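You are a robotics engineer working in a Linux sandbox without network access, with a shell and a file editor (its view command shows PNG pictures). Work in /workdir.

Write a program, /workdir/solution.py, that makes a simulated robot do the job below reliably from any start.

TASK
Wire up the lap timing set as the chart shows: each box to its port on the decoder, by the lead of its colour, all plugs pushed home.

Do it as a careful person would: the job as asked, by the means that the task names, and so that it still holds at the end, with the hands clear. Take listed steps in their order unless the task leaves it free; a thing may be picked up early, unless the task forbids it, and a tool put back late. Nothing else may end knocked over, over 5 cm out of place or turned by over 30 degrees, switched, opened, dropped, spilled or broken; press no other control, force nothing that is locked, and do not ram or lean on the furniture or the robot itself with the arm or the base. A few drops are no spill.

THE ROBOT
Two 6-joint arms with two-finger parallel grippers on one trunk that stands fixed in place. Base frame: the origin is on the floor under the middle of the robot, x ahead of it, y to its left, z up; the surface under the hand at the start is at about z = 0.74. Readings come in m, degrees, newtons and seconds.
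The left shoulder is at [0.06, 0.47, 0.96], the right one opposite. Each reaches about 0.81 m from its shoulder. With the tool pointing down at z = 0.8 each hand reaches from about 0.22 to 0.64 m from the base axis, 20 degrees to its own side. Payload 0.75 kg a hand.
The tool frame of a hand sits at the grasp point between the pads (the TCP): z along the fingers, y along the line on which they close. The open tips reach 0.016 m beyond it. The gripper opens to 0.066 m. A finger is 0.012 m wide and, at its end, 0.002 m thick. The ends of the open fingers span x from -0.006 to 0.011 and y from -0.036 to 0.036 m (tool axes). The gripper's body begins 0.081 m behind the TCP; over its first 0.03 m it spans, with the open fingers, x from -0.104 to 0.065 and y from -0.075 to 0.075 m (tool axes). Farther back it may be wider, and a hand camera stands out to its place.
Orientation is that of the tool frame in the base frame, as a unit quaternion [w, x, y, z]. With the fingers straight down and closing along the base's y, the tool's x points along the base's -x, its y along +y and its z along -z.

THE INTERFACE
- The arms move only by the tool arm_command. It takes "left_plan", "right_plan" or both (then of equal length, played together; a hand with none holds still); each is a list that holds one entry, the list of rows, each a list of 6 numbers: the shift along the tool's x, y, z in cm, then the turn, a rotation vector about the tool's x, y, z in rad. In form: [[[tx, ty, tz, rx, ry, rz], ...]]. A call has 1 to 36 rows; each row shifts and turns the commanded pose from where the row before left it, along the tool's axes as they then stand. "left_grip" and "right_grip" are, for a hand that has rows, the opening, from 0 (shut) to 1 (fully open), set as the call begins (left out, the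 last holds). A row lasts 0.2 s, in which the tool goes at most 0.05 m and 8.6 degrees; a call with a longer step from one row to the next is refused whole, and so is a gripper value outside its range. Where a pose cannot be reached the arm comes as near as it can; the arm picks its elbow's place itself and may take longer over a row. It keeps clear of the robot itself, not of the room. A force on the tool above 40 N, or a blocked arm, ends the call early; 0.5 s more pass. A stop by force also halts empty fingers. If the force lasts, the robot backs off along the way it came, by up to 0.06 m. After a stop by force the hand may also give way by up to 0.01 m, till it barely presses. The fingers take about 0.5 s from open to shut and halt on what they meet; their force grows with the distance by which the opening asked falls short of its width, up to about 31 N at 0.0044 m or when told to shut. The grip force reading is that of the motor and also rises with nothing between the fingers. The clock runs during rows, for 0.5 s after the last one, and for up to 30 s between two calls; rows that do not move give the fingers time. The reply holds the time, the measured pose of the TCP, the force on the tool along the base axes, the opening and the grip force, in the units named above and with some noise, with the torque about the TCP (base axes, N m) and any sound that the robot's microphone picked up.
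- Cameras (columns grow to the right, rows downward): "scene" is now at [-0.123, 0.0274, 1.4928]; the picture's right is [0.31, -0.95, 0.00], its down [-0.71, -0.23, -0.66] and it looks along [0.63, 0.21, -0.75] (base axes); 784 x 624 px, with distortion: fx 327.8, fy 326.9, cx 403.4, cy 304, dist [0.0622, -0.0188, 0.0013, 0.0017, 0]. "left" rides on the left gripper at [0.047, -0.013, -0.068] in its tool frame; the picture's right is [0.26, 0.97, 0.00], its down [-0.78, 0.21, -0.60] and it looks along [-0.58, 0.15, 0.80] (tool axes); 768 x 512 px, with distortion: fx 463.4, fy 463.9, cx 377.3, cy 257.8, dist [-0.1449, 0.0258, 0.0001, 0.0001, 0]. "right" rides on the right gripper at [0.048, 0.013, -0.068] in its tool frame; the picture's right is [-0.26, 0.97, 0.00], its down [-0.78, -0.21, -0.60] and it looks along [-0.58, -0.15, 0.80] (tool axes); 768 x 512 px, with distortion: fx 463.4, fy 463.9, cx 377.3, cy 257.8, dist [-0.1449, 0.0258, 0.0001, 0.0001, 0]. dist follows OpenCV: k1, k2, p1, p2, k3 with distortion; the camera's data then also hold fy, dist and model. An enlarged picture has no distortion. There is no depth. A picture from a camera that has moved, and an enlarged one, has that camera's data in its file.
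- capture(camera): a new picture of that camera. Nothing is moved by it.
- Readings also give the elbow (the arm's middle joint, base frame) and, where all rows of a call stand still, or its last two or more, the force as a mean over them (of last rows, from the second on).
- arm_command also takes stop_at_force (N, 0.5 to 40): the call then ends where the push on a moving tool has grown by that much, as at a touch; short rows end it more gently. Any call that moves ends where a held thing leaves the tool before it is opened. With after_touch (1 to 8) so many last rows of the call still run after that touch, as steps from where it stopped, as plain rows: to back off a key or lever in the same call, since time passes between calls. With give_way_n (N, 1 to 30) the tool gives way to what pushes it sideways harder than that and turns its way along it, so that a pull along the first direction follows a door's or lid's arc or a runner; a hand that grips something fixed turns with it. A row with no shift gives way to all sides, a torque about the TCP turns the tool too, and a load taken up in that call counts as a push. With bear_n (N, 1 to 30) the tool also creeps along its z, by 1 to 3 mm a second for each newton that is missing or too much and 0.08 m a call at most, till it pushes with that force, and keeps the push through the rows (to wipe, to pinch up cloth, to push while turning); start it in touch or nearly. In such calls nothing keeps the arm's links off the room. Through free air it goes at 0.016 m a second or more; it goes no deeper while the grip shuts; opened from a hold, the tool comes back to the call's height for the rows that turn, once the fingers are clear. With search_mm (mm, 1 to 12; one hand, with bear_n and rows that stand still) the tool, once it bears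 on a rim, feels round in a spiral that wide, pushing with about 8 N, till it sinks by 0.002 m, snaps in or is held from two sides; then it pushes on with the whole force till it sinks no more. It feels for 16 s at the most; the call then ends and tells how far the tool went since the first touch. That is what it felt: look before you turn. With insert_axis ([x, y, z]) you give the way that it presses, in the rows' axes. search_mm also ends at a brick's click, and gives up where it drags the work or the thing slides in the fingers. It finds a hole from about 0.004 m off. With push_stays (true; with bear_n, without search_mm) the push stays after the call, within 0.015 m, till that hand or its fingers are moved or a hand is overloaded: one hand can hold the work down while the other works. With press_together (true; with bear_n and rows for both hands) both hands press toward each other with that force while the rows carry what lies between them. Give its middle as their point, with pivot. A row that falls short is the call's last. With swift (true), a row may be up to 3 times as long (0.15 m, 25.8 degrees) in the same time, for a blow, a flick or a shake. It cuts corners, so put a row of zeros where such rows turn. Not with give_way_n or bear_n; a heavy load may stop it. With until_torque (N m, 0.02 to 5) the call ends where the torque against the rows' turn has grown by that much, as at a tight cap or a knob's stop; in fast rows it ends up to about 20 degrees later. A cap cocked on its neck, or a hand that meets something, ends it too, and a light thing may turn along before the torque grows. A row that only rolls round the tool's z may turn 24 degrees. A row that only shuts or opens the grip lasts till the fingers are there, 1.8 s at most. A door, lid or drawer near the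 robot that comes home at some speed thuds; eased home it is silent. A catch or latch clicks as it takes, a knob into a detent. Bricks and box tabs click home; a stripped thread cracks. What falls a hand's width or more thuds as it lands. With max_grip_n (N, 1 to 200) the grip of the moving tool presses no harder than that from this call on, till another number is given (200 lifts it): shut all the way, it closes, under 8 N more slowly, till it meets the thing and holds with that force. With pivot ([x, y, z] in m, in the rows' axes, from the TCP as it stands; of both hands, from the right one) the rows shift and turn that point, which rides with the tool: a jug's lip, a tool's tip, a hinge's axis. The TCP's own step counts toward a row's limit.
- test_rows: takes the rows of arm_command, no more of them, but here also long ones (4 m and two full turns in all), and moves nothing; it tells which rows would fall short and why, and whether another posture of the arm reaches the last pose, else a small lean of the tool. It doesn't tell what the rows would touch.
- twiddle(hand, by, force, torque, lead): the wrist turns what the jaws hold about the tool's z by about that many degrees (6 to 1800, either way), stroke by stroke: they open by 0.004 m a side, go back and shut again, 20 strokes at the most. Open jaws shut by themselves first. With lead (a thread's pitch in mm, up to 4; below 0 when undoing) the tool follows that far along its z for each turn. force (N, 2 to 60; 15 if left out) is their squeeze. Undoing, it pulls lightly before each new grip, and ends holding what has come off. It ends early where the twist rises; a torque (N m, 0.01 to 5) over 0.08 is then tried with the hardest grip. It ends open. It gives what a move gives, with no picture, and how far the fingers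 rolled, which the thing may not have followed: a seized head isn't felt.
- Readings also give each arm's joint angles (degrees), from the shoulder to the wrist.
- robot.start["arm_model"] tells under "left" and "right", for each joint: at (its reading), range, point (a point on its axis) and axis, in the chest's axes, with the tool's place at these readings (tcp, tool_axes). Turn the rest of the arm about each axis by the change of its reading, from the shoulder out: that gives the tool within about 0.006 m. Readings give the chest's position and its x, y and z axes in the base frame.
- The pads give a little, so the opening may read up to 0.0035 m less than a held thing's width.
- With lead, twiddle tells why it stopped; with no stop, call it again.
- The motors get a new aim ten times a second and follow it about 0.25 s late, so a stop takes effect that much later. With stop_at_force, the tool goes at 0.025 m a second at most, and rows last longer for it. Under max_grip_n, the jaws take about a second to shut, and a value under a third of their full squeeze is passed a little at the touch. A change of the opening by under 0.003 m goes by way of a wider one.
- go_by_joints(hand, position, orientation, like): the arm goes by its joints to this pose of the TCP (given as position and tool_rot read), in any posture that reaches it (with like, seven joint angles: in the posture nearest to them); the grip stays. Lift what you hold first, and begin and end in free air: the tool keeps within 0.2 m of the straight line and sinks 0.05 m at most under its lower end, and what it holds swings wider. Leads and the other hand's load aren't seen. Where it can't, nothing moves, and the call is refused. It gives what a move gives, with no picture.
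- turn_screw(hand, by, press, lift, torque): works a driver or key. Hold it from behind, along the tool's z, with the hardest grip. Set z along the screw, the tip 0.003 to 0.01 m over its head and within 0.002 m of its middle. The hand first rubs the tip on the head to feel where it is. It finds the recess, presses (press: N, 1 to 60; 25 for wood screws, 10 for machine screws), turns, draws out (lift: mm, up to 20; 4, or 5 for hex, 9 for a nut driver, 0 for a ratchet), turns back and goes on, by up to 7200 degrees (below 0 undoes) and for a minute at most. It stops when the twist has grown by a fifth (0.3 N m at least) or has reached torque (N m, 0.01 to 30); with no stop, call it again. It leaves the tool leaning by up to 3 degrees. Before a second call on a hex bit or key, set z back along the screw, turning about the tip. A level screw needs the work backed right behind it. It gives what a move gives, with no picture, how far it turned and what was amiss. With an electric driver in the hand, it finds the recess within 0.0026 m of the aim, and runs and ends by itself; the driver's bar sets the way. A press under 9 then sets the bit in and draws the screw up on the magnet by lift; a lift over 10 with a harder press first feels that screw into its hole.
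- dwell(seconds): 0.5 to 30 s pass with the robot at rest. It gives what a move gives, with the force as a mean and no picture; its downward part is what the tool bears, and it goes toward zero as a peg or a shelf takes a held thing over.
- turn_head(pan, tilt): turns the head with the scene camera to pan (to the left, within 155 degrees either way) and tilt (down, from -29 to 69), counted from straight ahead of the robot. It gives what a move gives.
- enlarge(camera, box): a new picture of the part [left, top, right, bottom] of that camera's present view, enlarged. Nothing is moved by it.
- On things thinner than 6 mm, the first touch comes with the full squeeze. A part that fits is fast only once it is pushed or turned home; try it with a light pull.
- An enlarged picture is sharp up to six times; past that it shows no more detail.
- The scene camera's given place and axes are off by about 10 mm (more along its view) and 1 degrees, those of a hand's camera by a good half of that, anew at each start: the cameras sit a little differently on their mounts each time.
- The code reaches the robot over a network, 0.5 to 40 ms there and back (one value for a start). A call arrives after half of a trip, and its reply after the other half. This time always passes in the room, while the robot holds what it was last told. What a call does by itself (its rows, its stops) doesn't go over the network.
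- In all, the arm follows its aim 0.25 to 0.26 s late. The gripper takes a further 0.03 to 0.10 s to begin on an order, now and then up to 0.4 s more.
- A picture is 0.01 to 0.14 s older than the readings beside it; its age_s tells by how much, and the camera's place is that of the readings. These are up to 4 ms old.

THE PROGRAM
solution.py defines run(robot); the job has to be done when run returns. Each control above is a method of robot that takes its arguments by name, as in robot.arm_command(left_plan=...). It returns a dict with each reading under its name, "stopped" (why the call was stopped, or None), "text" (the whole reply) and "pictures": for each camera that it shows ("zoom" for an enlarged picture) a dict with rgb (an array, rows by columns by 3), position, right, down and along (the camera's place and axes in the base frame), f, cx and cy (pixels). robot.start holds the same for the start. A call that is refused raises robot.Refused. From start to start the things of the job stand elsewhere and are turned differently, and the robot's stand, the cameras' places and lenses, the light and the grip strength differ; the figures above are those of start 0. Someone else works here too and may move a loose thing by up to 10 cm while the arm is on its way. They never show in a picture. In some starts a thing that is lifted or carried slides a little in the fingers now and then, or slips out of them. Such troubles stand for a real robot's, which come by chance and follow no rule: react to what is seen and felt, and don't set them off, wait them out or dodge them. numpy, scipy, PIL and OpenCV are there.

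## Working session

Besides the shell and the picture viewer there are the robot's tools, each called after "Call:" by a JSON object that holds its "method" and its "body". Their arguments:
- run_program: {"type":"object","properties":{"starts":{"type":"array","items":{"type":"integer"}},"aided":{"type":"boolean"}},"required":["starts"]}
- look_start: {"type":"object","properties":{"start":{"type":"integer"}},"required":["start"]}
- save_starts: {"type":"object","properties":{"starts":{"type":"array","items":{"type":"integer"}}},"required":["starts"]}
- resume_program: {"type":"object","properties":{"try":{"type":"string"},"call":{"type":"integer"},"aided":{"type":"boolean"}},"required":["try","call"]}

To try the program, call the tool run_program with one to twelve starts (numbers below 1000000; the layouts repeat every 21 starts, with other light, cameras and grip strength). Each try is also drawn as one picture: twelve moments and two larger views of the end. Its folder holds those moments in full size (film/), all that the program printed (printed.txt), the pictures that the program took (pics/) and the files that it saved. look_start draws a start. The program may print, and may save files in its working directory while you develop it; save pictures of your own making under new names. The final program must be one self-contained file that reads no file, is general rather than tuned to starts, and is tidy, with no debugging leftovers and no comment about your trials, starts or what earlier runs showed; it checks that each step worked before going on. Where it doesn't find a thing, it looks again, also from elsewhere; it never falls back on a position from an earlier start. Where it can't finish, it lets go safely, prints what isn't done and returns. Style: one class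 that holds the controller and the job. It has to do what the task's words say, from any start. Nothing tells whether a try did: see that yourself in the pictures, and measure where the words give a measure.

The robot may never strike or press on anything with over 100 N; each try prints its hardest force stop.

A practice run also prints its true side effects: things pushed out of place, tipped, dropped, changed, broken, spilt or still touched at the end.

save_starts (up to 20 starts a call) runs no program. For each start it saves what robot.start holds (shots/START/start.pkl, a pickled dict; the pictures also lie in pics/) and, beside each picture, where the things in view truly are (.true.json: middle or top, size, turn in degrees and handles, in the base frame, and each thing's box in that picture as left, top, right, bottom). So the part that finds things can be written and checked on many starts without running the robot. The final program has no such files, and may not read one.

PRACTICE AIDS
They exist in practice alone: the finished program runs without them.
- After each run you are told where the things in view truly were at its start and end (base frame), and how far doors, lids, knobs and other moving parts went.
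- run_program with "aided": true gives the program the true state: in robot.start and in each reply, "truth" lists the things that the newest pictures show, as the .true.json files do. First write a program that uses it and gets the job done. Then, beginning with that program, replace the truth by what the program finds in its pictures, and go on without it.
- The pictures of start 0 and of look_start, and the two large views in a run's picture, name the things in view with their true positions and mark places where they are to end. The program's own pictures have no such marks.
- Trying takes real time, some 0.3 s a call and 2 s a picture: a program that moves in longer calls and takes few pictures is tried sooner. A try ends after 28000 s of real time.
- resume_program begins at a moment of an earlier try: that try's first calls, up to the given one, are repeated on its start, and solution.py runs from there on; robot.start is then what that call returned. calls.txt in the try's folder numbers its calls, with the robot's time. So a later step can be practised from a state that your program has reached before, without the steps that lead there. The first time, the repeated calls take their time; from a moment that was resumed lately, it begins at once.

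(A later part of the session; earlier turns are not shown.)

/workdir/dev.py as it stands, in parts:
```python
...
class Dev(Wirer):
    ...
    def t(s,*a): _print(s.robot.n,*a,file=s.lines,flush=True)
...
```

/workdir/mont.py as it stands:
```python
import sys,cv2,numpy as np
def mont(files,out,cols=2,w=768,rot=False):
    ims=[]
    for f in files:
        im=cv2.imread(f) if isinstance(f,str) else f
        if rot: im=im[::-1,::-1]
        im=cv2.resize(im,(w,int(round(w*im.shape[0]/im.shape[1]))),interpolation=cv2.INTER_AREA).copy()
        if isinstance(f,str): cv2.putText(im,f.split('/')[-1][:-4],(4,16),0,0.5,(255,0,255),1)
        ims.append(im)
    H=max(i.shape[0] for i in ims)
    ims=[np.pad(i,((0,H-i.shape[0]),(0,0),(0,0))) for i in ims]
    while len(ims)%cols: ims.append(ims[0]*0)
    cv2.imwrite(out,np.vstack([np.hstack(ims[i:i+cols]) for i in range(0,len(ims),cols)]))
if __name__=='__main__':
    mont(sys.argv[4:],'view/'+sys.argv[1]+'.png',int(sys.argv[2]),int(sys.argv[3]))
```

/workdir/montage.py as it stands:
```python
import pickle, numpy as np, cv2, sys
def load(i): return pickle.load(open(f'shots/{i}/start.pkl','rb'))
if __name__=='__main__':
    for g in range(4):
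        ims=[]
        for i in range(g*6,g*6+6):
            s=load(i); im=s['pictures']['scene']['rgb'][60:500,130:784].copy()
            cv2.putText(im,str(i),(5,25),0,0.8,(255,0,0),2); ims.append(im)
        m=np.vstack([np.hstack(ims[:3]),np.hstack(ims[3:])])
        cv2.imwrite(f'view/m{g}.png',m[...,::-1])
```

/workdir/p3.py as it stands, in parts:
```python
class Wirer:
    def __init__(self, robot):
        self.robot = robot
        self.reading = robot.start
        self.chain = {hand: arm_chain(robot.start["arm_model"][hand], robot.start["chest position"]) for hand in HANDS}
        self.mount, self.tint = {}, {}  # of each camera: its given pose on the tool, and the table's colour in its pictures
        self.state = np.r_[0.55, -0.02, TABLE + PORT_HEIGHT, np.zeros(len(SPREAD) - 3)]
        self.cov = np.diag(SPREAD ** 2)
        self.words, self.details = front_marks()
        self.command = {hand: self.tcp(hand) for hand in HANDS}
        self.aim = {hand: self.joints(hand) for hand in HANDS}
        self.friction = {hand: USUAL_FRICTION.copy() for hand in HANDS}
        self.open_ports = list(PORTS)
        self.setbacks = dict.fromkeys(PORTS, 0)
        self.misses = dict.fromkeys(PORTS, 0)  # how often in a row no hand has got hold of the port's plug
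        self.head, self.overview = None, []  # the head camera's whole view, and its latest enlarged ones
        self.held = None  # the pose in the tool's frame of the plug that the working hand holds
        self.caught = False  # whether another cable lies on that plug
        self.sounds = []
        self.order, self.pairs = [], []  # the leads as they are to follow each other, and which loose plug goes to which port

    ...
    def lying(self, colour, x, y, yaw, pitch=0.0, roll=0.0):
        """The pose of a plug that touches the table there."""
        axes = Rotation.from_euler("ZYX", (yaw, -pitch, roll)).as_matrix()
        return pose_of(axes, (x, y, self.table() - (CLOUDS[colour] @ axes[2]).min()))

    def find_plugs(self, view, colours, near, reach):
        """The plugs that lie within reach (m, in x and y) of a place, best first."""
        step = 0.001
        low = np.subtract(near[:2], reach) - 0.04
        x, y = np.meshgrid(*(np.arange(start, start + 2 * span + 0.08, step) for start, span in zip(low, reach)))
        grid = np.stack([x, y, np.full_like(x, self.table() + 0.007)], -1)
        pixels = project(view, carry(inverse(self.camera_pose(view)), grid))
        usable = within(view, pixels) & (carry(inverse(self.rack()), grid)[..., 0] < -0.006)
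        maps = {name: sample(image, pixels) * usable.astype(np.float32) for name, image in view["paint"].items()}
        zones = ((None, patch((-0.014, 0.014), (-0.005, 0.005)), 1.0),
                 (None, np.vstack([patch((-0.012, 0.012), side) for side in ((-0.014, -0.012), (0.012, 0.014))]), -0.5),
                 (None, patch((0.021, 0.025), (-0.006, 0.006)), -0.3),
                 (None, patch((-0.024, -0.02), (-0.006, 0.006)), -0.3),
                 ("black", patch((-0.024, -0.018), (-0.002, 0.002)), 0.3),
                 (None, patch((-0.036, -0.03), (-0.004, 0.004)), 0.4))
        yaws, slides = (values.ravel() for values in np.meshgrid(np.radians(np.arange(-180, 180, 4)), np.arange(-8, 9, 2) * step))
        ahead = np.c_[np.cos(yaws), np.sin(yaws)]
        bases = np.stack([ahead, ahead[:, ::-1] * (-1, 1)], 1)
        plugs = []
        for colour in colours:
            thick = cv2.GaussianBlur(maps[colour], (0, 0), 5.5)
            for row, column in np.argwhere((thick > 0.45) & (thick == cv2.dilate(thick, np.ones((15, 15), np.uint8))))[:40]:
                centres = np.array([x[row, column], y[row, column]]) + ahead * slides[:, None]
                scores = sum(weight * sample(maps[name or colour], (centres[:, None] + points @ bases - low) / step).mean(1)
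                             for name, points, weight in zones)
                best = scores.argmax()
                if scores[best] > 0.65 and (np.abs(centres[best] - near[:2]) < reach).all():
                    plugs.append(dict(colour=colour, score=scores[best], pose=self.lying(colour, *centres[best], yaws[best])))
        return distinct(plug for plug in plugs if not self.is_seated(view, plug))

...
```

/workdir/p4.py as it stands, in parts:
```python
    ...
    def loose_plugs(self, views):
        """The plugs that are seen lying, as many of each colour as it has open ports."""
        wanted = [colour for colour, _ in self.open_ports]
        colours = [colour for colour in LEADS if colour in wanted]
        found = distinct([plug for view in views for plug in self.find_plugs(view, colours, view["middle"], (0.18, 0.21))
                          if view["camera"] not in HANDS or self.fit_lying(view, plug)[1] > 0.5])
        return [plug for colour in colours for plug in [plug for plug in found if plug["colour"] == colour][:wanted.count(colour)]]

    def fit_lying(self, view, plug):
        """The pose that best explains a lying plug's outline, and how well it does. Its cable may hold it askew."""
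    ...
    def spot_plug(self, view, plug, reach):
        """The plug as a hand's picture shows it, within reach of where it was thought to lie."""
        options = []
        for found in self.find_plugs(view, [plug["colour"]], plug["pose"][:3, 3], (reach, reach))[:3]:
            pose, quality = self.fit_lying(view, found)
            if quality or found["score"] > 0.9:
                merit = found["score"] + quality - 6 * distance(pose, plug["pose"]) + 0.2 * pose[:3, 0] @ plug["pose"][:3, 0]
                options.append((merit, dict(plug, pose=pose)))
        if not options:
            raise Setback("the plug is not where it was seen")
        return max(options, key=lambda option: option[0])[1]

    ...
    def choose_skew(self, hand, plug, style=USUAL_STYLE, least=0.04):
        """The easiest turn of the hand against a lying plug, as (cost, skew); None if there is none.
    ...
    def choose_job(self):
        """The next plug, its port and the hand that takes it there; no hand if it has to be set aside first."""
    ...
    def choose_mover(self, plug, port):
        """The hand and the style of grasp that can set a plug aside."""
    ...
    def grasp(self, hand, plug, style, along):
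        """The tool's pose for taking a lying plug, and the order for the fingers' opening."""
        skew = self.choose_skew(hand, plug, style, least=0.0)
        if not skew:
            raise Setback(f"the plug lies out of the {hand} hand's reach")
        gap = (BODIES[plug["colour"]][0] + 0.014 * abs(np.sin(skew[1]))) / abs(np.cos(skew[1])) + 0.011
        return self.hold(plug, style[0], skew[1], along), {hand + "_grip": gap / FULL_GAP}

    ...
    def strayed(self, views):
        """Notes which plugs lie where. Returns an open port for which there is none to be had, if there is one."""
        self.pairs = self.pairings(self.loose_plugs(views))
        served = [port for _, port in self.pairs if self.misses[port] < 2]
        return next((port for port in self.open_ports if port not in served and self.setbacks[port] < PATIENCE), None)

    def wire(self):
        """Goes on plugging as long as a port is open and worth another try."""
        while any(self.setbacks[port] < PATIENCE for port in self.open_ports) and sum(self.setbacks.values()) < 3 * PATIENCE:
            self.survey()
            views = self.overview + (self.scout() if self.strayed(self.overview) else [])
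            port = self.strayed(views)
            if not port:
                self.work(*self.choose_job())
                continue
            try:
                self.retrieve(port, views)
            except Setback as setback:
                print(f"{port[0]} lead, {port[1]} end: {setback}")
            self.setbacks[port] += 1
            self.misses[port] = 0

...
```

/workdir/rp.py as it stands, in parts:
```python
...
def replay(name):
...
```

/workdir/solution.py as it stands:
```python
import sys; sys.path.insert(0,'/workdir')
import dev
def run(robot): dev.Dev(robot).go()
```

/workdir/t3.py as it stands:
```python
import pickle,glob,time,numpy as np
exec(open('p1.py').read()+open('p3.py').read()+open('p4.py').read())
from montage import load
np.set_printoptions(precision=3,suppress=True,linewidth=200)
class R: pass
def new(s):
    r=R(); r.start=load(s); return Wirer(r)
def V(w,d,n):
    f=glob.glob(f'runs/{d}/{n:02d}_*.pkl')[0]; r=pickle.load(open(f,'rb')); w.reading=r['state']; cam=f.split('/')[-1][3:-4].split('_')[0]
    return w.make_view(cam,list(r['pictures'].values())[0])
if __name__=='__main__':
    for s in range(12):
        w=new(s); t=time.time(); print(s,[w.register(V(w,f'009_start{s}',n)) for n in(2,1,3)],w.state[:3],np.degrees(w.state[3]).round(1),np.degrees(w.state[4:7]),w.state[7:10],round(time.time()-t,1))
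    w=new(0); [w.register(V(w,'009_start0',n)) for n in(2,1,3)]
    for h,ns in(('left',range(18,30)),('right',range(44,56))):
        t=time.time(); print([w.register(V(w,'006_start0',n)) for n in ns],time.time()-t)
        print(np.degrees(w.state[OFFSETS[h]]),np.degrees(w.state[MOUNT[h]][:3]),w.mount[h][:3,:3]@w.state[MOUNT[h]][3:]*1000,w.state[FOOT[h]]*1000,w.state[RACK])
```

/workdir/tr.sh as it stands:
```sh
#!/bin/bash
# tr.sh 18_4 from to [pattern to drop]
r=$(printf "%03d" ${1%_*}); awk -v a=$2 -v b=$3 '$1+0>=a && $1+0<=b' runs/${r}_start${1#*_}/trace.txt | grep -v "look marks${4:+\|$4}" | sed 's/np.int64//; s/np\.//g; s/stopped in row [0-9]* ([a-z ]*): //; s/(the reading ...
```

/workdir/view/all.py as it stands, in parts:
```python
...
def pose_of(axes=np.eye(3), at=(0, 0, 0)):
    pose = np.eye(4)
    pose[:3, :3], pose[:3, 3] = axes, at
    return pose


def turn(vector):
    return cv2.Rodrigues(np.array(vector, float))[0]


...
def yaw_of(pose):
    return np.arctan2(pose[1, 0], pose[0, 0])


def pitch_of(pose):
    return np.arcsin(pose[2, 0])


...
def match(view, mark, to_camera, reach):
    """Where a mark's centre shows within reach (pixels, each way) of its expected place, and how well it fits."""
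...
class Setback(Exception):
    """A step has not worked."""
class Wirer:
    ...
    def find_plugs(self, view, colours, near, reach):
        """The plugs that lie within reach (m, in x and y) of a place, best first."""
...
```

```bash
cd /workdir && cat rp.py && cat k18.py && cat vv.py
```

```text
# replay helper: w,V=replay('10_0'); v=V(n) sets state as it was before view n
from t3 import *
np.set_printoptions(precision=2,suppress=True,linewidth=200)
def replay(name):
    r_,s_=name.split('_'); d=f'runs/{int(r_):03d}_start{s_}'; D=pickle.load(open(d+'/log.pkl','rb')); r=R(); r.start=D['start']; w=Wirer(r); w.D=D
    w.views={v['n']:v for v in D['views']}
    def V(n,reg=False):
        m=w.views[n]; w.reading=m['reading']; w.state=m['state'].copy(); w.cov=m['cov'].copy(); w.held=m['held']; w.open_ports=list(m['open']); w.truth=m['truth']; w.mount=dict(m.get('mount',w.mount))
        v=w.make_view(m['camera'],dict(m['meta'],rgb=np.ascontiguousarray(cv2.imread(f'{d}/v{n:03d}.jpg')[...,::-1])))
        if reg: v['marks']=w.register(v)
        return v
    if hasattr(w,'tint'):
        for c in ('scene',)+HANDS:
            V(min(n for n,m in w.views.items() if m['camera']==c))
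    return w,V
# planner dry run on first surveys: shifts teleport the plug, jobs remove it
from rp import *
import sys
for name,n in (('18_2',44),('18_3',46),('18_4',44),('18_5',44),('18_6',44),('18_7',46),('18_8',42),('18_9',42)):
    w,V=replay(name); w.overview=[]
    for k,m in ((n-2,0),(n-1,.36),(n,-.36)):
        v=V(k); v['middle']=(.38,w.state[1]+m); w.overview.append(v)
    P=w.loose_plugs(w.overview); out=[]; t0=time.time(); rel=lambda T:'(%d,%d,%d)'%(*(carry(inverse(w.rack()),T[:3,3])[:2]*(-1000,1000)),np.degrees(yaw_of(T)))
    for step in range(22):
        w.pairs=w.pairings(P); j=w.pairs and w.choose_job()
        if not j: break
        plug,port,hand=j
        if hand:
            out.append(port[0][0]+port[1][0]+hand[0].upper()+'%d'%np.degrees(w.takers(port)[hand][1])); w.open_ports.remove(port); P=[p for p in P if p is not plug]
        else:
            w.setbacks[port]+=1; h,st=w.choose_mover(plug,port); g=grasp_of(port[0],st[0],skew=st[1]); q=w.joints_for(h,w.hold(plug,st[0],w.choose_skew(h,plug,st)[1]),st[2])
            spot=w.choose_spot(plug['pose'],port,[(h,q,g)])[0]; out.append(port[0][0]+port[1][0]+'S'+h[0]+rel(plug['pose'])+'>'+rel(spot)); plug['pose']=spot
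    print(name,'%.0fs'%(time.time()-t0),*out)
# python3 vv.py run cols width n n n ...  -> view/a.png ; a "run:n" item switches run
import sys,cv2,glob,numpy as np
from mont import mont
run,cols,w=sys.argv[1],int(sys.argv[2]),int(sys.argv[3]); ims=[]
for a in sys.argv[4:]:
    if ':' in a: run,a=a.split(':')
    r,s=run.split('_'); im=cv2.imread(f'runs/{int(r):03d}_start{s}/v{int(a):03d}.jpg'); im=((im/255.)**.8*255).astype(np.uint8)
    cv2.putText(im,f'{run}:{a}',(5,28),0,1,(255,0,255),2); ims.append(im)
mont(ims,'view/a.png',cols,w)
```

```bash
cd /workdir && ./tr.sh 28_121 40 260 'drive\|press\|look\|held\|grip' | head -90
```

```text
47 FINGERS right True [ 0.1 -0.5 2. 0.6 -0. 0.4]
47 RACK [481.1 0.3 783.9] -0.11219922056519192 [array([ 0.9, 0.6, -0.2, -2.8, -0.9, -2.1]), array([-0.2, 0.2, -0. , 0.8, -0.5, 2.3])]
50 SURVEY [34, 10, 15] r(423,380,-4|1.4) r(411,318,-8|1.4) y(356,134,28|1.4) y(384,75,24|1.4) w(410,32,0|1.4) w(409,-30,0|1.4) b(405,-73,-15|1.4) b(38
50 SURVEY [34, 10, 15] r(423,380,-4|1.4) r(411,318,-8|1.4) y(356,134,28|1.4) y(384,75,24|1.4) w(410,32,0|1.4) w(409,-30,0|1.4) b(405,-73,-15|1.4) b(38
50 ORDER wbyrg bd:0.9 bb:1.0 gb:1.0 gd:0.2
50 JOB ('blue', 'box') None [ 382. -133.7] -20
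50 SPOT [ 421.1 -163.7] 0
50 MOVER right [40. 0.] [ 40. 30. 110. 100. -25. 100.]
52 spot [ 378.8 -132.1 743. ] yaw -21 pitch 1 TRUTH err [ 1.4 1.1 -3. ] yaw -21 tilt 90
54 spot [ 378.6 -132.4 743.5] yaw -21 pitch 1 TRUTH err [ 1.2 0.8 -2.5] yaw -21 tilt 90
60 SPOT [ 401.1 -174.8] 0
70 SURVEY [33, 11, 15] r(423,380,-4|1.4) r(411,318,-8|1.4) y(356,134,28|1.4) y(384,75,24|1.4) w(410,32,0|1.4) w(410,-30,0|1.4) b(404,-73,-15|1.4) b(40
70 SURVEY [33, 11, 15] r(423,380,-4|1.4) r(411,318,-8|1.4) y(356,134,28|1.4) y(384,75,24|1.4) w(410,32,0|1.4) w(410,-30,0|1.4) b(404,-73,-15|1.4) b(40
70 ORDER wbyrg bd:0.9 gd:0.2 gb:1.0
70 JOB ('green', 'box') None [ 387.7 -397.5] -32
70 SPOT [ 421.1 -292.5] 0
70 MOVER right [40. 0.] [ 40. 30. 110. 100. -25. 100.]
72 spot [ 384.9 -395.5 745.5] yaw -34 pitch -2 TRUTH err [ 0.6 0.4 -1.5] yaw -34 tilt 90
74 spot [ 385.4 -395. 746.4] yaw -34 pitch 1 TRUTH err [ 1. 0.9 -0.5] yaw -34 tilt 90
79 SPOT [ 401.4 -288.8] 0
89 SURVEY [33, 11, 16] r(423,380,-4|1.5) r(411,318,-8|1.4) y(356,134,28|1.4) y(384,74,24|1.4) w(410,32,0|1.4) w(410,-31,0|1.4) b(406,-73,-15|1.4) b(40
89 SURVEY [33, 11, 16] r(423,380,-4|1.5) r(411,318,-8|1.4) y(356,134,28|1.4) y(384,74,24|1.4) w(410,32,0|1.4) w(410,-31,0|1.4) b(406,-73,-15|1.4) b(40
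89 ORDER wbyrg bd:0.9 gd:0.2
89 JOB ('blue', 'decoder') None [406. -73.3] -16
89 SPOT [381.4 -73.3] 29
89 MOVER right [40. 0.] [ 40. 30. 110. 100. -25. 100.]
91 spot [403.3 -72.4 743.5] yaw -22 pitch 2 TRUTH err [ 1.8 0.8 -2.5] yaw -22 tilt 90
93 spot [403.2 -72.4 743.5] yaw -22 pitch 2 TRUTH err [ 1.7 0.8 -2.5] yaw -22 tilt 90
98 SPOT [381.3 -70.7] 0
108 SURVEY [33, 11, 16] r(424,380,-4|1.4) r(411,318,-8|1.4) y(356,134,28|1.4) y(380,69,24|1.4) w(410,32,0|1.4) w(381,8,8|1.4) b(391,-74,-12|1.4) b(402
108 SURVEY [33, 11, 16] r(424,380,-4|1.4) r(411,318,-8|1.4) y(356,134,28|1.4) y(380,69,24|1.4) w(410,32,0|1.4) w(381,8,8|1.4) b(391,-74,-12|1.4) b(402
108 ORDER wbyrg bd:0.8 gd:0.2
108 JOB ('blue', 'decoder') None [391. -74.5] -12
108 SPOT [421.3 -29.5] 0
108 MOVER left [40. 0.] [ 40. 30. 110. 100. -25. 100.]
110 spot [389.3 -74.5 743.8] yaw -11 pitch 1 TRUTH err [ 1.8 0.6 -2.2] yaw -10 tilt 90
112 spot [389.5 -74.3 743.4] yaw -10 pitch 2 TRUTH err [ 2. 0.8 -2.7] yaw -10 tilt 90
120 SPOT [421.2 -27.3] 0
130 SURVEY [33, 11, 17] r(423,380,-4|1.4) r(411,318,-8|1.4) y(356,134,28|1.4) y(380,73,24|1.4) w(410,33,0|1.3) w(379,19,8|1.1) b(421,-25,8|1.4) b(401,
130 SURVEY [33, 11, 17] r(423,380,-4|1.4) r(411,318,-8|1.4) y(356,134,28|1.4) y(380,73,24|1.4) w(410,33,0|1.3) w(379,19,8|1.1) b(421,-25,8|1.4) b(401,
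130 ORDER wbyrg gd:0.2
130 JOB ('white', 'box') right [379. 19.6] 8
132 spot [376.4 18.7 743.6] yaw -167 pitch 6 TRUTH err [-2.6 0.3 -3.2] yaw 13 tilt 90
132 PRINT white lead, box end: the plug lies out of the right hand's reach
139 SURVEY [33, 11, 15] r(423,380,-4|1.4) r(411,318,-8|1.4) y(356,134,28|1.4) y(380,73,24|1.4) w(410,33,0|1.3) w(379,19,8|1.1) b(421,-25,8|1.4) b(402,
139 SURVEY [33, 11, 15] r(423,380,-4|1.4) r(411,318,-8|1.4) y(356,134,28|1.4) y(380,73,24|1.4) w(410,33,0|1.3) w(379,19,8|1.1) b(421,-25,8|1.4) b(402,
139 ORDER wbyrg gd:0.2
139 JOB ('white', 'box') right [379. 19.6] 8
141 spot [376. 18.3 744.9] yaw -167 pitch 1 TRUTH err [-2.9 -0.2 -2.1] yaw 13 tilt 90
141 PRINT white lead, box end: the plug lies out of the right hand's reach
148 SURVEY [33, 11, 17] r(423,380,-4|1.5) r(411,318,-8|1.4) y(356,134,28|1.4) y(380,73,24|1.4) w(410,33,0|1.3) w(379,19,8|1.1) b(421,-25,8|1.4) b(402,
148 SCOUT
176 SURVEY [33, 11, 17, 4, 12, 29, 13, 19, 4, 8, 21, 28, 10, 19, 9] r(423,381,-4|1.5) r(408,319,-15|1.4) y(357,135,28|1.4) y(380,73,24|1.4) w(409,34,0
176 TUG ('white', 'box')
176 PULL left [390.8 29.4 755.8] [ 0.6 0.2 -0.8] [401.2 142.7 769.6]
185 PRINT white lead, box end: the fingers have missed its cable
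188 SURVEY [33, 11, 15] r(423,381,-4|1.4) r(411,318,-8|1.4) y(356,135,28|1.4) y(381,74,24|1.4) w(412,35,15|1.4) w(375,16,-144|1.4) b(420,-24,8|1.4) b(
188 SURVEY [33, 11, 15] r(423,381,-4|1.4) r(411,318,-8|1.4) y(356,135,28|1.4) y(381,74,24|1.4) w(412,35,15|1.4) w(375,16,-144|1.4) b(420,-24,8|1.4) b(
188 ORDER wbyrg gd:0.2
188 JOB ('white', 'decoder') right [412.9 35.7] 16
190 spot [407.6 35.2 746.6] yaw 8 pitch 0 TRUTH err [ 1.6 1.4 -0.4] yaw 8 tilt 90
192 spot [407.9 35. 746.2] yaw 8 pitch 2 TRUTH err [ 1.8 1.3 -0.8] yaw 8 tilt 90
205 FEEL h 0.3 roll 0 1.1
211 heard snap
213 PUSH True [13.7 -0.1 0.3]
220 SURVEY [30, 11, 15] r(423,381,-4|1.5) r(411,318,-8|1.4) y(355,136,28|1.4) y(342,96,52|1.4) w(362,-5,19|1.5) b(422,-26,15|1.4) b(402,-173,-24|1.4) 
220 SURVEY [30, 11, 15] r(423,381,-4|1.5) r(411,318,-8|1.4) y(355,136,28|1.4) y(342,96,52|1.4) w(362,-5,19|1.5) b(422,-26,15|1.4) b(402,-173,-24|1.4) 
220 ORDER wbyrg gd:0.2
220 JOB ('white', 'box') right [362.1 -5.4] 20
222 spot [360.6 -6.3 746.4] yaw 26 pitch 1 TRUTH err [ 1.4 1.6 -0.6] yaw 26 tilt 90
224 spot [360.7 -6.2 746.3] yaw 26 pitch 1 TRUTH err [ 1.5 1.7 -0.7] yaw 26 tilt 90
237 FEEL h 0.3 roll -10 1.5
241 heard snap
243 PUSH True [13.8 0.4 0.9]
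250 SURVEY [30, 11, 13] r(423,381,-4|1.4) r(411,319,-8|1.4) y(295,-135,100|1.4) b(444,-156,43|1.1) b(357,-178,84|1.3) y(331,-225,116|1.3) g(403,-283,4
250 SURVEY [30, 11, 13] r(423,381,-4|1.4) r(411,319,-8|1.4) y(295,-135,100|1.4) b(444,-156,43|1.1) b(357,-178,84|1.3) y(331,-225,116|1.3) g(403,-283,4
250 ORDER ybgr rb:1.0 rd:0.2
250 JOB ('red', 'box') None [423. 381.3] -4
250 SPOT [421.2 261.3] 0
250 MOVER left [20. 0.] [ 40. 30. 110. 100. -25. 100.]
252 spot [420.5 381.4 744.4] yaw -11 pitch -3 TRUTH err [ 1.5 0.4 -2.6] yaw -11 tilt 90
254 spot [420.4 381.5 745.3] yaw -11 pitch -2 TRUTH err [ 1.4 0.5 -1.7] yaw -11 tilt 90
259 SPOT [421.2 263.5] 0
```

```bash
cd /workdir && python3 vv.py 28_121 2 700 132 128 110 248
```

```text
(no output)
```

View /workdir/view/a.png

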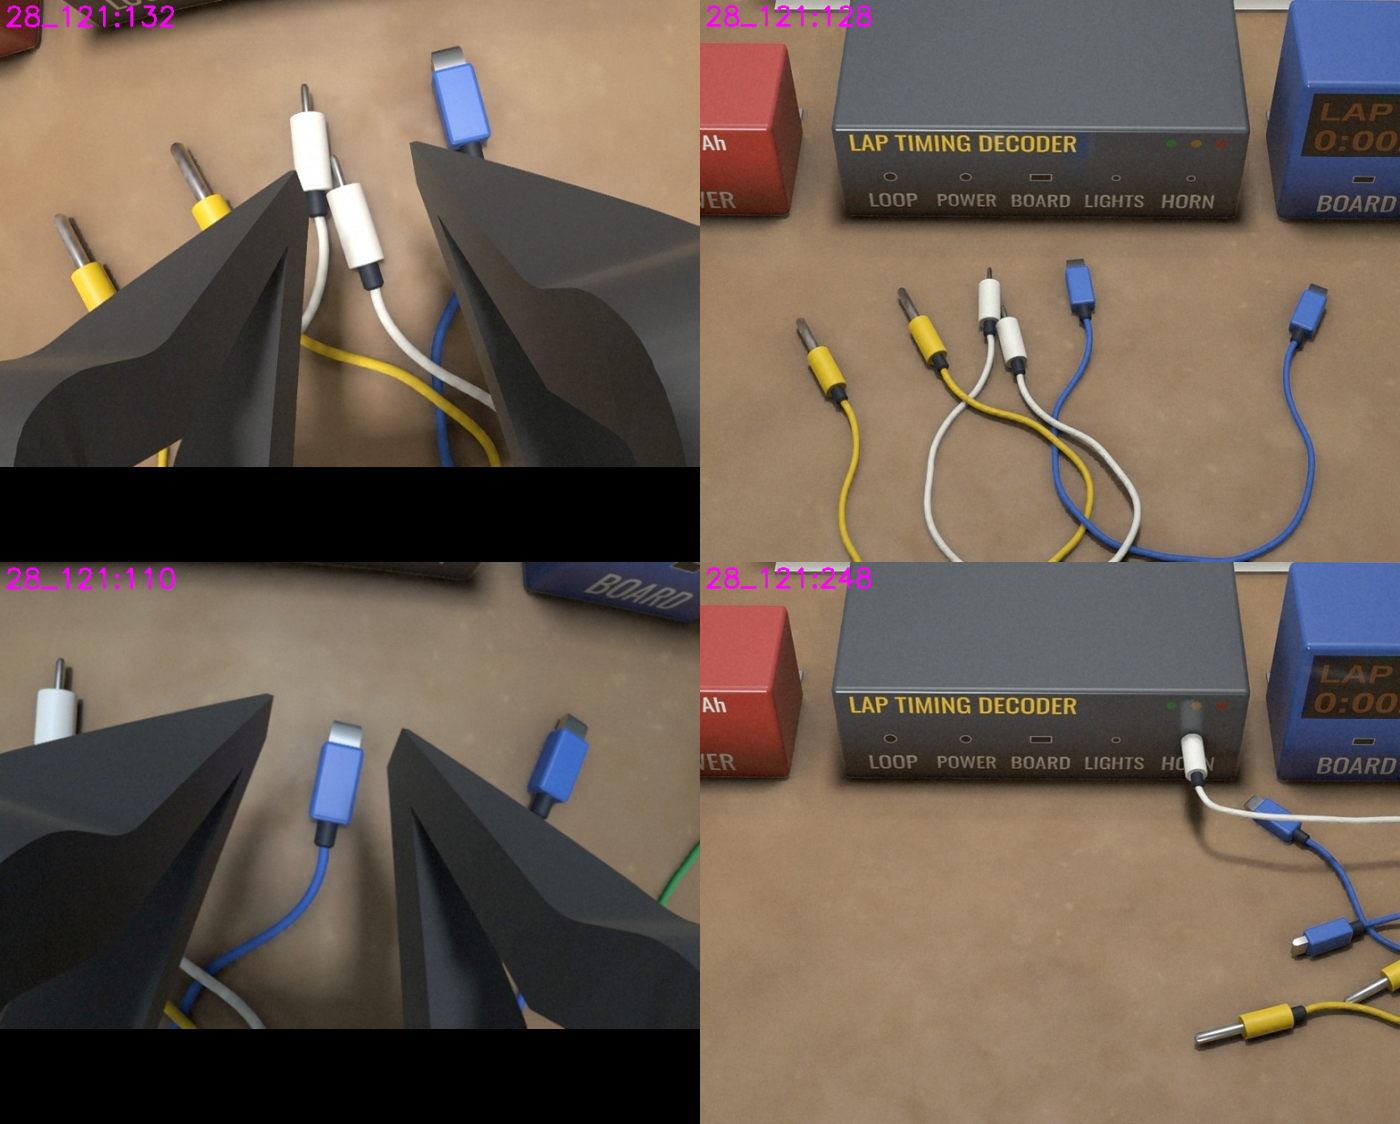

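```bash
cd /workdir && cat t3.py | head -30; grep -h "spot \[" runs/02[5-8]_start*/trace.txt | awk '{for(i=1;i<=NF;i++) if($i=="yaw"){c++; y[c]=$(i+1)}; if(c>=2){d=(y[1]-y[2]+540)%360-180; if(d>60||d<-60) bad++; n++}; c=0} END{print n,bad}'
for f in runs/02[0-8]_start*/trace.txt; do grep -H "spot \[" $f | awk '{c=0; for(i=1;i<=NF;i++) if($i=="yaw"){c++; y[c]=$(i+1)}; if(c>=2){d=(y[1]-y[2]+540)%360-180; if(d>60||d<-60) print}}'; done | cut -c1-170 | head -40
```

```text
import pickle,glob,time,numpy as np
exec(open('p1.py').read()+open('p3.py').read()+open('p4.py').read())
from montage import load
np.set_printoptions(precision=3,suppress=True,linewidth=200)
class R: pass
def new(s):
    r=R(); r.start=load(s); return Wirer(r)
def V(w,d,n):
    f=glob.glob(f'runs/{d}/{n:02d}_*.pkl')[0]; r=pickle.load(open(f,'rb')); w.reading=r['state']; cam=f.split('/')[-1][3:-4].split('_')[0]
    return w.make_view(cam,list(r['pictures'].values())[0])
if __name__=='__main__':
    for s in range(12):
        w=new(s); t=time.time(); print(s,[w.register(V(w,f'009_start{s}',n)) for n in(2,1,3)],w.state[:3],np.degrees(w.state[3]).round(1),np.degrees(w.state[4:7]),w.state[7:10],round(time.time()-t,1))
    w=new(0); [w.register(V(w,'009_start0',n)) for n in(2,1,3)]
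    for h,ns in(('left',range(18,30)),('right',range(44,56))):
        t=time.time(); print([w.register(V(w,'006_start0',n)) for n in ns],time.time()-t)
        print(np.degrees(w.state[OFFSETS[h]]),np.degrees(w.state[MOUNT[h]][:3]),w.mount[h][:3,:3]@w.state[MOUNT[h]][3:]*1000,w.state[FOOT[h]]*1000,w.state[RACK])
992 44
runs/020_start10/trace.txt:369   spot [466.4 193.5 748.7] yaw 57 pitch -1 TRUTH err [-5.2  1.9  1.5] yaw -123 tilt 90
runs/020_start10/trace.txt:371   spot [466.9 193.6 747.8] yaw 57 pitch -0 TRUTH err [-4.7  2.   0.8] yaw -123 tilt 90
runs/020_start10/trace.txt:415   spot [443.3  89.8 746.9] yaw 2 pitch 1 TRUTH err [-4.7  1.2  0. ] yaw -178 tilt 90
runs/020_start10/trace.txt:417   spot [443.2  89.7 747.5] yaw 2 pitch 0 TRUTH err [-4.8  1.   0.5] yaw -178 tilt 90
runs/020_start10/trace.txt:430   spot [453.3  86.9 746.8] yaw -4 pitch -0 TRUTH err [-4.7  1.3 -0.2] yaw 176 tilt 90
runs/020_start10/trace.txt:432   spot [453.7  86.9 746.6] yaw -4 pitch -0 TRUTH err [-4.3  1.3 -0.4] yaw 176 tilt 90
runs/020_start10/trace.txt:471   spot [431.1 153.9 747.6] yaw 84 pitch -2 TRUTH err [-4.9  1.8  0.2] yaw -94 tilt 88
runs/020_start10/trace.txt:473   spot [430.9 153.8 748.7] yaw 84 pitch -3 TRUTH err [-5.1  1.8  1.2] yaw -94 tilt 88
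runs/025_start15/trace.txt:174   spot [ 428.9 -284.3  743.7] yaw 11 pitch 1 TRUTH err [ 2.4  1.6 -2.3] yaw -169 tilt 90
runs/025_start15/trace.txt:176   spot [ 428.8 -284.5  744.2] yaw 11 pitch 1 TRUTH err [ 2.3  1.5 -1.9] yaw -169 tilt 90
runs/025_start15/trace.txt:201   spot [ 360.9 -228.7  744.4] yaw 95 pitch -13 TRUTH err [ 2.   1.8 -3.5] yaw -86 tilt 83
runs/025_start15/trace.txt:203   spot [ 360.5 -227.8  742.4] yaw 95 pitch -12 TRUTH err [ 1.5  2.7 -5.5] yaw -86 tilt 83
runs/027_start100/trace.txt:593   spot [411.2 289.6 744.3] yaw 40 pitch -3 TRUTH err [ 1.2  0.6 -2.7] yaw -139 tilt 90
runs/027_start100/trace.txt:595   spot [411.2 289.7 745.4] yaw 41 pitch 1 TRUTH err [ 1.2  0.7 -1.6] yaw -139 tilt 90
runs/027_start107/trace.txt:391   spot [455.7 304.1 744.5] yaw 4 pitch -3 TRUTH err [ 4.7 -1.9 -2.5] yaw -176 tilt 90
runs/027_start107/trace.txt:393   spot [455.5 303.6 745.5] yaw 4 pitch -3 TRUTH err [ 4.5 -2.4 -1.5] yaw -176 tilt 90
runs/027_start107/trace.txt:421   spot [454.1 339.5 744.9] yaw 27 pitch -0 TRUTH err [ 5.1 -2.5 -2.1] yaw -153 tilt 90
runs/027_start107/trace.txt:423   spot [454.  339.5 745.4] yaw 27 pitch -3 TRUTH err [ 5.  -2.5 -1.6] yaw -153 tilt 90
runs/028_start109/trace.txt:325   spot [476.  228.9 743.3] yaw 65 pitch -1 TRUTH err [ 1.3  1.9 -4. ] yaw -116 tilt 88
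runs/028_start109/trace.txt:327   spot [476.6 228.4 744.3] yaw 64 pitch -2 TRUTH err [ 1.9  1.5 -3.1] yaw -116 tilt 88
runs/028_start109/trace.txt:373   spot [446.8 214.1 744.4] yaw 10 pitch -1 TRUTH err [ 0.6  1.9 -2.8] yaw -171 tilt 90
runs/028_start109/trace.txt:375   spot [447.  214.1 744.6] yaw 10 pitch -1 TRUTH err [ 0.9  1.8 -2.6] yaw -171 tilt 90
runs/028_start109/trace.txt:409   spot [505.8 223.4 746.1] yaw 58 pitch -7 TRUTH err [ 1.1  1.9 -3.2] yaw -111 tilt 82
runs/028_start109/trace.txt:411   spot [505.9 223.4 746.8] yaw 58 pitch -9 TRUTH err [ 1.2  1.8 -2.7] yaw -111 tilt 82
runs/028_start109/trace.txt:426   spot [506.3 230.1 743.5] yaw 59 pitch -5 TRUTH err [ 1.4  1.6 -4.3] yaw -117 tilt 87
runs/028_start109/trace.txt:428   spot [506.3 230.  745.6] yaw 59 pitch -2 TRUTH err [ 1.4  1.6 -1.7] yaw -117 tilt 87
runs/028_start109/trace.txt:484   spot [498.1 260.5 745.5] yaw 53 pitch -2 TRUTH err [ 0.1  2.5 -1.8] yaw -122 tilt 86
runs/028_start109/trace.txt:486   spot [498.3 260.2 746. ] yaw 53 pitch -3 TRUTH err [ 0.3  2.2 -1.5] yaw -122 tilt 86
runs/028_start114/trace.txt:411   spot [412.  -63.8 746.6] yaw 46 pitch 1 TRUTH err [ 0.4  5.7 -0.3] yaw -135 tilt 90
runs/028_start114/trace.txt:413   spot [412.4 -64.  747. ] yaw 46 pitch 0 TRUTH err [0.8 5.5 0. ] yaw -135 tilt 90
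runs/028_start114/trace.txt:435   spot [432.4 -28.2 748.2] yaw 19 pitch -0 TRUTH err [0.3 5.5 0.2] yaw -161 tilt 85
runs/028_start114/trace.txt:437   spot [432.1 -28.2 748.8] yaw 19 pitch -5 TRUTH err [0.  5.5 0.6] yaw -161 tilt 85
runs/028_start115/trace.txt:359   spot [467.1 190.6 747.8] yaw 56 pitch -1 TRUTH err [-4.4  1.9  0.6] yaw -124 tilt 90
runs/028_start115/trace.txt:361   spot [467.  190.6 747.9] yaw 56 pitch -1 TRUTH err [-4.4  2.   0.8] yaw -124 tilt 90
runs/028_start115/trace.txt:411   spot [442.8  89.1 746.7] yaw 4 pitch -1 TRUTH err [-4.2  0.7 -0.5] yaw -176 tilt 90
runs/028_start115/trace.txt:413   spot [442.6  89.1 747.5] yaw 4 pitch -0 TRUTH err [-4.4  0.8  0.4] yaw -176 tilt 90
runs/028_start115/trace.txt:454   spot [424.7 152.4 747. ] yaw 81 pitch -5 TRUTH err [-4.8  1.3 -0.9] yaw -97 tilt 89
runs/028_start115/trace.txt:456   spot [424.7 152.7 748.1] yaw 82 pitch -2 TRUTH err [-4.9  1.6  0.8] yaw -97 tilt 89
runs/028_start115/trace.txt:473   spot [428.7 122.6 749. ] yaw 76 pitch -7 TRUTH err [-4.9  1.3 -0.2] yaw -102 tilt 82
runs/028_start115/trace.txt:475   spot [429.1 122.5 750. ] yaw 76 pitch -9 TRUTH err [-4.5  1.1  0.5] yaw -102 tilt 82
```

```bash
cd /workdir && ./tr.sh 27_100 440 500 'drive\|press\|look\|held\|grip\|SURVEY' | head -30; cat > k37.py <<'E'
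from rp import *
w,V=replay('28_121')
for n in (132,141):
    v=V(n,True)
    P=w.find_plugs(v,['white'],np.array([.379,.019,0]),(.025,.025))
    for p in P:
        print(n,p['pose'][:2,3]*1000,np.degrees(yaw_of(p['pose'])),p['score'])
        for fl in (0,np.pi):
            pose,q=w.fit_lying(v,dict(p,pose=p['pose']@pose_of(turn(fl*UP))))
            print('   ',fl,pose[:3,3]*1000,np.degrees(yaw_of(pose)),q)
E
python3 k37.py
```

```text
441 FEEL h 0.3 roll 0 0.2
449 heard snap
451 PUSH True [ 9.3 0.9 -1.6]
458 ORDER brg gd:0.2
458 JOB ('blue', 'decoder') None [404.7 33.6] -148
458 SPOT [380.8 -11.4] -74
458 MOVER right [ 40. 180.] [ 40. 30. 110. 100. -25. 100.]
460 spot [396.7 33.8 754.5] yaw -131 pitch -41 TRUTH err [ 1. 1.1 -5.2] yaw -80 tilt 49
462 spot [396.6 33.9 754.2] yaw -131 pitch -41 TRUTH err [ 0.8 1.2 -5.5] yaw -80 tilt 49
462 PRINT blue lead, decoder end: the plug lies out of the right hand's reach
469 ORDER brg gd:0.2
469 JOB ('blue', 'decoder') None [404.7 33.5] -148
469 SPOT [380.8 -11.5] -74
469 MOVER right [ 40. 180.] [ 40. 30. 110. 100. -25. 100.]
471 spot [396.6 34.3 753.3] yaw -131 pitch -39 TRUTH err [ 0.8 1.6 -6.4] yaw -80 tilt 49
473 spot [396.4 33.9 754.2] yaw -130 pitch -41 TRUTH err [ 0.7 1.2 -5.5] yaw -80 tilt 49
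473 PRINT blue lead, decoder end: the plug lies out of the right hand's reach
480 SCOUT
132 [372.61  16.88] -148.0 1.0672421
    0 [376.32  18.61 744.34] -166.71820913931057 0.6420353132566641
    3.141592653589793 [376.17  18.71 745.31] 14.561703389873832 0.6452704949911079
141 [372.76  16.65] -144.0 1.0895318
    0 [376.18  18.35 743.61] -166.93892693488164 0.626576501456166
    3.141592653589793 [375.99  18.41 745.03] 14.38557058097327 0.6526387103458761
```

```bash
cd /workdir && python3 - <<'E'
s=open('p3.py').read()
s=s.replace('''    def find_plugs(self, view, colours, near, reach):
        """The plugs that lie within reach (m, in x and y) of a place, best first."""''','''    def find_plugs(self, view, colours, near, reach, heading=(0, 0)):
        """The plugs that lie within reach (m, in x and y) of a place, best first. In doubt they point along heading."""''')
s=s.replace("best = scores.argmax()","best = (scores + 0.12 * ahead @ heading).argmax()")
open('p3.py','w').write(s)
s=open('p4.py').read()
s=s.replace('''self.find_plugs(view, [plug["colour"]], plug["pose"][:3, 3], (reach, reach))[:3]''','''self.find_plugs(view, [plug["colour"]], plug["pose"][:3, 3], (reach, reach), plug["pose"][:2, 0])[:3]''')
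open('p4.py','w').write(s)
E
cat > k37.py <<'E'
from rp import *
import re,sys
for name in sys.argv[1:]:
    w,V=replay(name); r,s=name.split('_'); col=None; ok=[0,0,0]; bad=[]
    for l in open(f'runs/{int(r):03d}_start{s}/trace.txt'):
        m=re.match(r"\d+ JOB \('(\w+)'",l)
        if m: col=m.group(1)
        m=re.match(r"(\d+) +spot \[ *([-\d.]+) +([-\d.]+) .*?\] yaw (-?\d+)",l)
        if m:
            n=int(m.group(1)); p=np.array([float(m.group(2)),float(m.group(3)),0])/1000; y=np.radians(float(m.group(4))); v=V(n,False); h=np.array([np.cos(y),np.sin(y)])
            res=[]
            for sg in(1,-1):
                P=w.find_plugs(v,[col],p,(.012,.012),sg*h); res.append(bool(P) and P[0]['pose'][:2,0]@h>0)
            ok[0]+=1; ok[1]+=res[0]; ok[2]+=res[1]
            if not all(res): bad.append((n,col[0],*map(int,res)))
    print(name,ok,bad)
E
(python3 k37.py 28_121 28_109 & python3 k37.py 28_114 27_100 & wait)
```

```text
28_121 [36, np.int64(36), np.int64(34)] [(132, 'w', 1, 0), (141, 'w', 1, 0)]
28_109 [38, np.int64(38), np.int64(38)] []
28_114 [28, np.int64(28), np.int64(26)] [(411, 'g', 1, 0), (413, 'g', 1, 0)]
27_100 [44, np.int64(44), np.int64(40)] [(181, 'w', 1, 0), (183, 'w', 1, 0), (243, 'w', 1, 0), (245, 'w', 1, 0)]
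```

```bash
cd /workdir && python3 - <<'E'
s=open('p3.py').read()
s=s.replace('''        self.held = None  # the pose''','''        self.unreached = []  # a plug that lay otherwise than the head saw it, as the hand saw it that could not take it
        self.held = None  # the pose''')
open('p3.py','w').write(s)
s=open('p4.py').read()
s=s.replace('''                          if view["camera"] not in HANDS or self.fit_lying(view, plug)[1] > 0.5])''','''                          if view["camera"] not in HANDS or self.fit_lying(view, plug)[1] > 0.5] + self.unreached)''')
s=s.replace('''        if not skew:
            raise Setback(f"the plug lies out''','''        if not skew:
            self.unreached = [dict(plug, score=np.inf)]
            raise Setback(f"the plug lies out''')
s=s.replace('''            port = self.strayed(views)
            if not port:''','''            port, self.unreached = self.strayed(views), []
            if not port:''')
open('p4.py','w').write(s)
E
cat > k38.py <<'E'
from rp import *
w,V=replay('27_100')
v=V(462,True); P=w.spot_plug(v,dict(colour='blue',score=1,pose=w.lying('blue',.3967,.0338,np.radians(-131))),.015)
w.overview=[]
for k,m in ((467,0),(468,.36),(469,-.36)):
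    v=V(k); v['middle']=(.38,w.state[1]+m); w.overview.append(v)
for u in ([],[dict(P,score=np.inf)]):
    w.unreached=u; print(w.strayed(w.overview)); plug,port,hand=w.choose_job(); print(port,hand,plug['pose'][:3,3],np.degrees(pitch_of(plug['pose'])))
    try: h,st=w.choose_mover(plug,port); print(h,np.degrees(st[:2]),np.degrees(st[2]),w.choose_skew(h,P,st,least=0))
    except Setback as e: print(e)
E
python3 k38.py; grep -n "self.unreached" p3.py p4.py
```

```text
None
('blue', 'decoder') None [0.4  0.03 0.74] -0.0
right [ 40. 180.] [ 40.  30. 110. 100. -25. 100.] None
None
('blue', 'decoder') left [0.4  0.03 0.75] -40.953705595694196
left [20.  0.] [ 40.  30. 110. 100. -25. 100.] (np.float64(0.0), np.float64(0.0))
p3.py:18:        self.unreached = []  # a plug that lay otherwise than the head saw it, as the hand saw it that could not take it
p4.py:186:                          if view["camera"] not in HANDS or self.fit_lying(view, plug)[1] > 0.5] + self.unreached)
p4.py:428:            self.unreached = [dict(plug, score=np.inf)]
p4.py:767:            port, self.unreached = self.strayed(views), []
```

```bash
cd /workdir && python3 - <<'E'
s=open('p3.py').read()
s=s.replace("# a plug that lay otherwise than the head saw it, as the hand saw it that could not take it","# the plug that a hand could not take just now, as it saw it from close by")
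open('p3.py','w').write(s)
E
cat p1.py p3.py p4.py > solution.py && python3 - <<'E'
import ast,re,collections
src=open('solution.py').read(); t=ast.parse(src)
names=collections.Counter(re.findall(r'[A-Za-z_]\w*',src))
defs=[n.name for n in ast.walk(t) if isinstance(n,(ast.FunctionDef,ast.ClassDef))]
defs+=[x.id for n in t.body if isinstance(n,ast.Assign) for tg in n.targets for x in ast.walk(tg) if isinstance(x,ast.Name)]
defs+=[(a.asname or a.name) for n in t.body if isinstance(n,(ast.Import,ast.ImportFrom)) for a in n.names]
print('once:',[d for d in defs if names[d]<2])
for f in ast.walk(t):
    if isinstance(f,ast.FunctionDef):
        st={x.id for x in ast.walk(f) if isinstance(x,ast.Name) and isinstance(x.ctx,ast.Store)}|{a.arg for a in f.args.args}
        ld={x.id for x in ast.walk(f) if isinstance(x,ast.Name) and isinstance(x.ctx,ast.Load)}
        u=st-ld-{'_','self'}
        if u: print(f.name,u)
print(max(map(len,src.splitlines())),len(src.splitlines()))
E
sed -n 278,303p p1.py; mkdir -p old/r29 && cp p1.py p3.py p4.py old/r29/
```

```text
once: ['__init__']
140 1588
            misfit = np.linalg.norm((innovation - jacobian @ step).reshape(len(seen), -1), axis=1) / noise
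            weights = 1 / (1 + (misfit / 2.5) ** 2)
        estimate = mean + step
    cov = cov - gain @ jacobian @ cov
    return estimate, (cov + cov.T) / 2, misfit


def ramp(values, low, high):
    return np.clip((values - low) / (high - low), 0, 1)


def table_tint(view):
    """log(red / green) and log(blue / green) of the table, as the camera of this view renders them."""
    pixels = project(view, carry(inverse(view["pose"]), np.insert(patch((0.27, 0.43), (-0.45, 0.45), 0.005), 2, TABLE, axis=1)))
    logs = np.log(sample(view["rgb"], pixels[None, within(view, pixels)])[0] + 8.0)
    logs = logs[logs[:, 1] > np.percentile(logs[:, 1], 80) - 0.4]
    return np.median(logs[:, ::2] - logs[:, 1:2], axis=0)


def paint_maps(rgb, yardstick):
    """How surely each pixel is black, pale (white, even in the shade) or of a lead's colour. The yardstick is the table's tint."""
    logs = np.log(cv2.GaussianBlur(rgb.astype(np.float32), (0, 0), 0.7) + 8)
    light = logs[..., 1]
    tint = logs[..., ::2] - light[..., None] - np.float32(yardstick)
    strangeness = np.abs(tint).max(-1)
    table = strangeness <= max(0.12, np.percentile(strangeness, 0.5))
```

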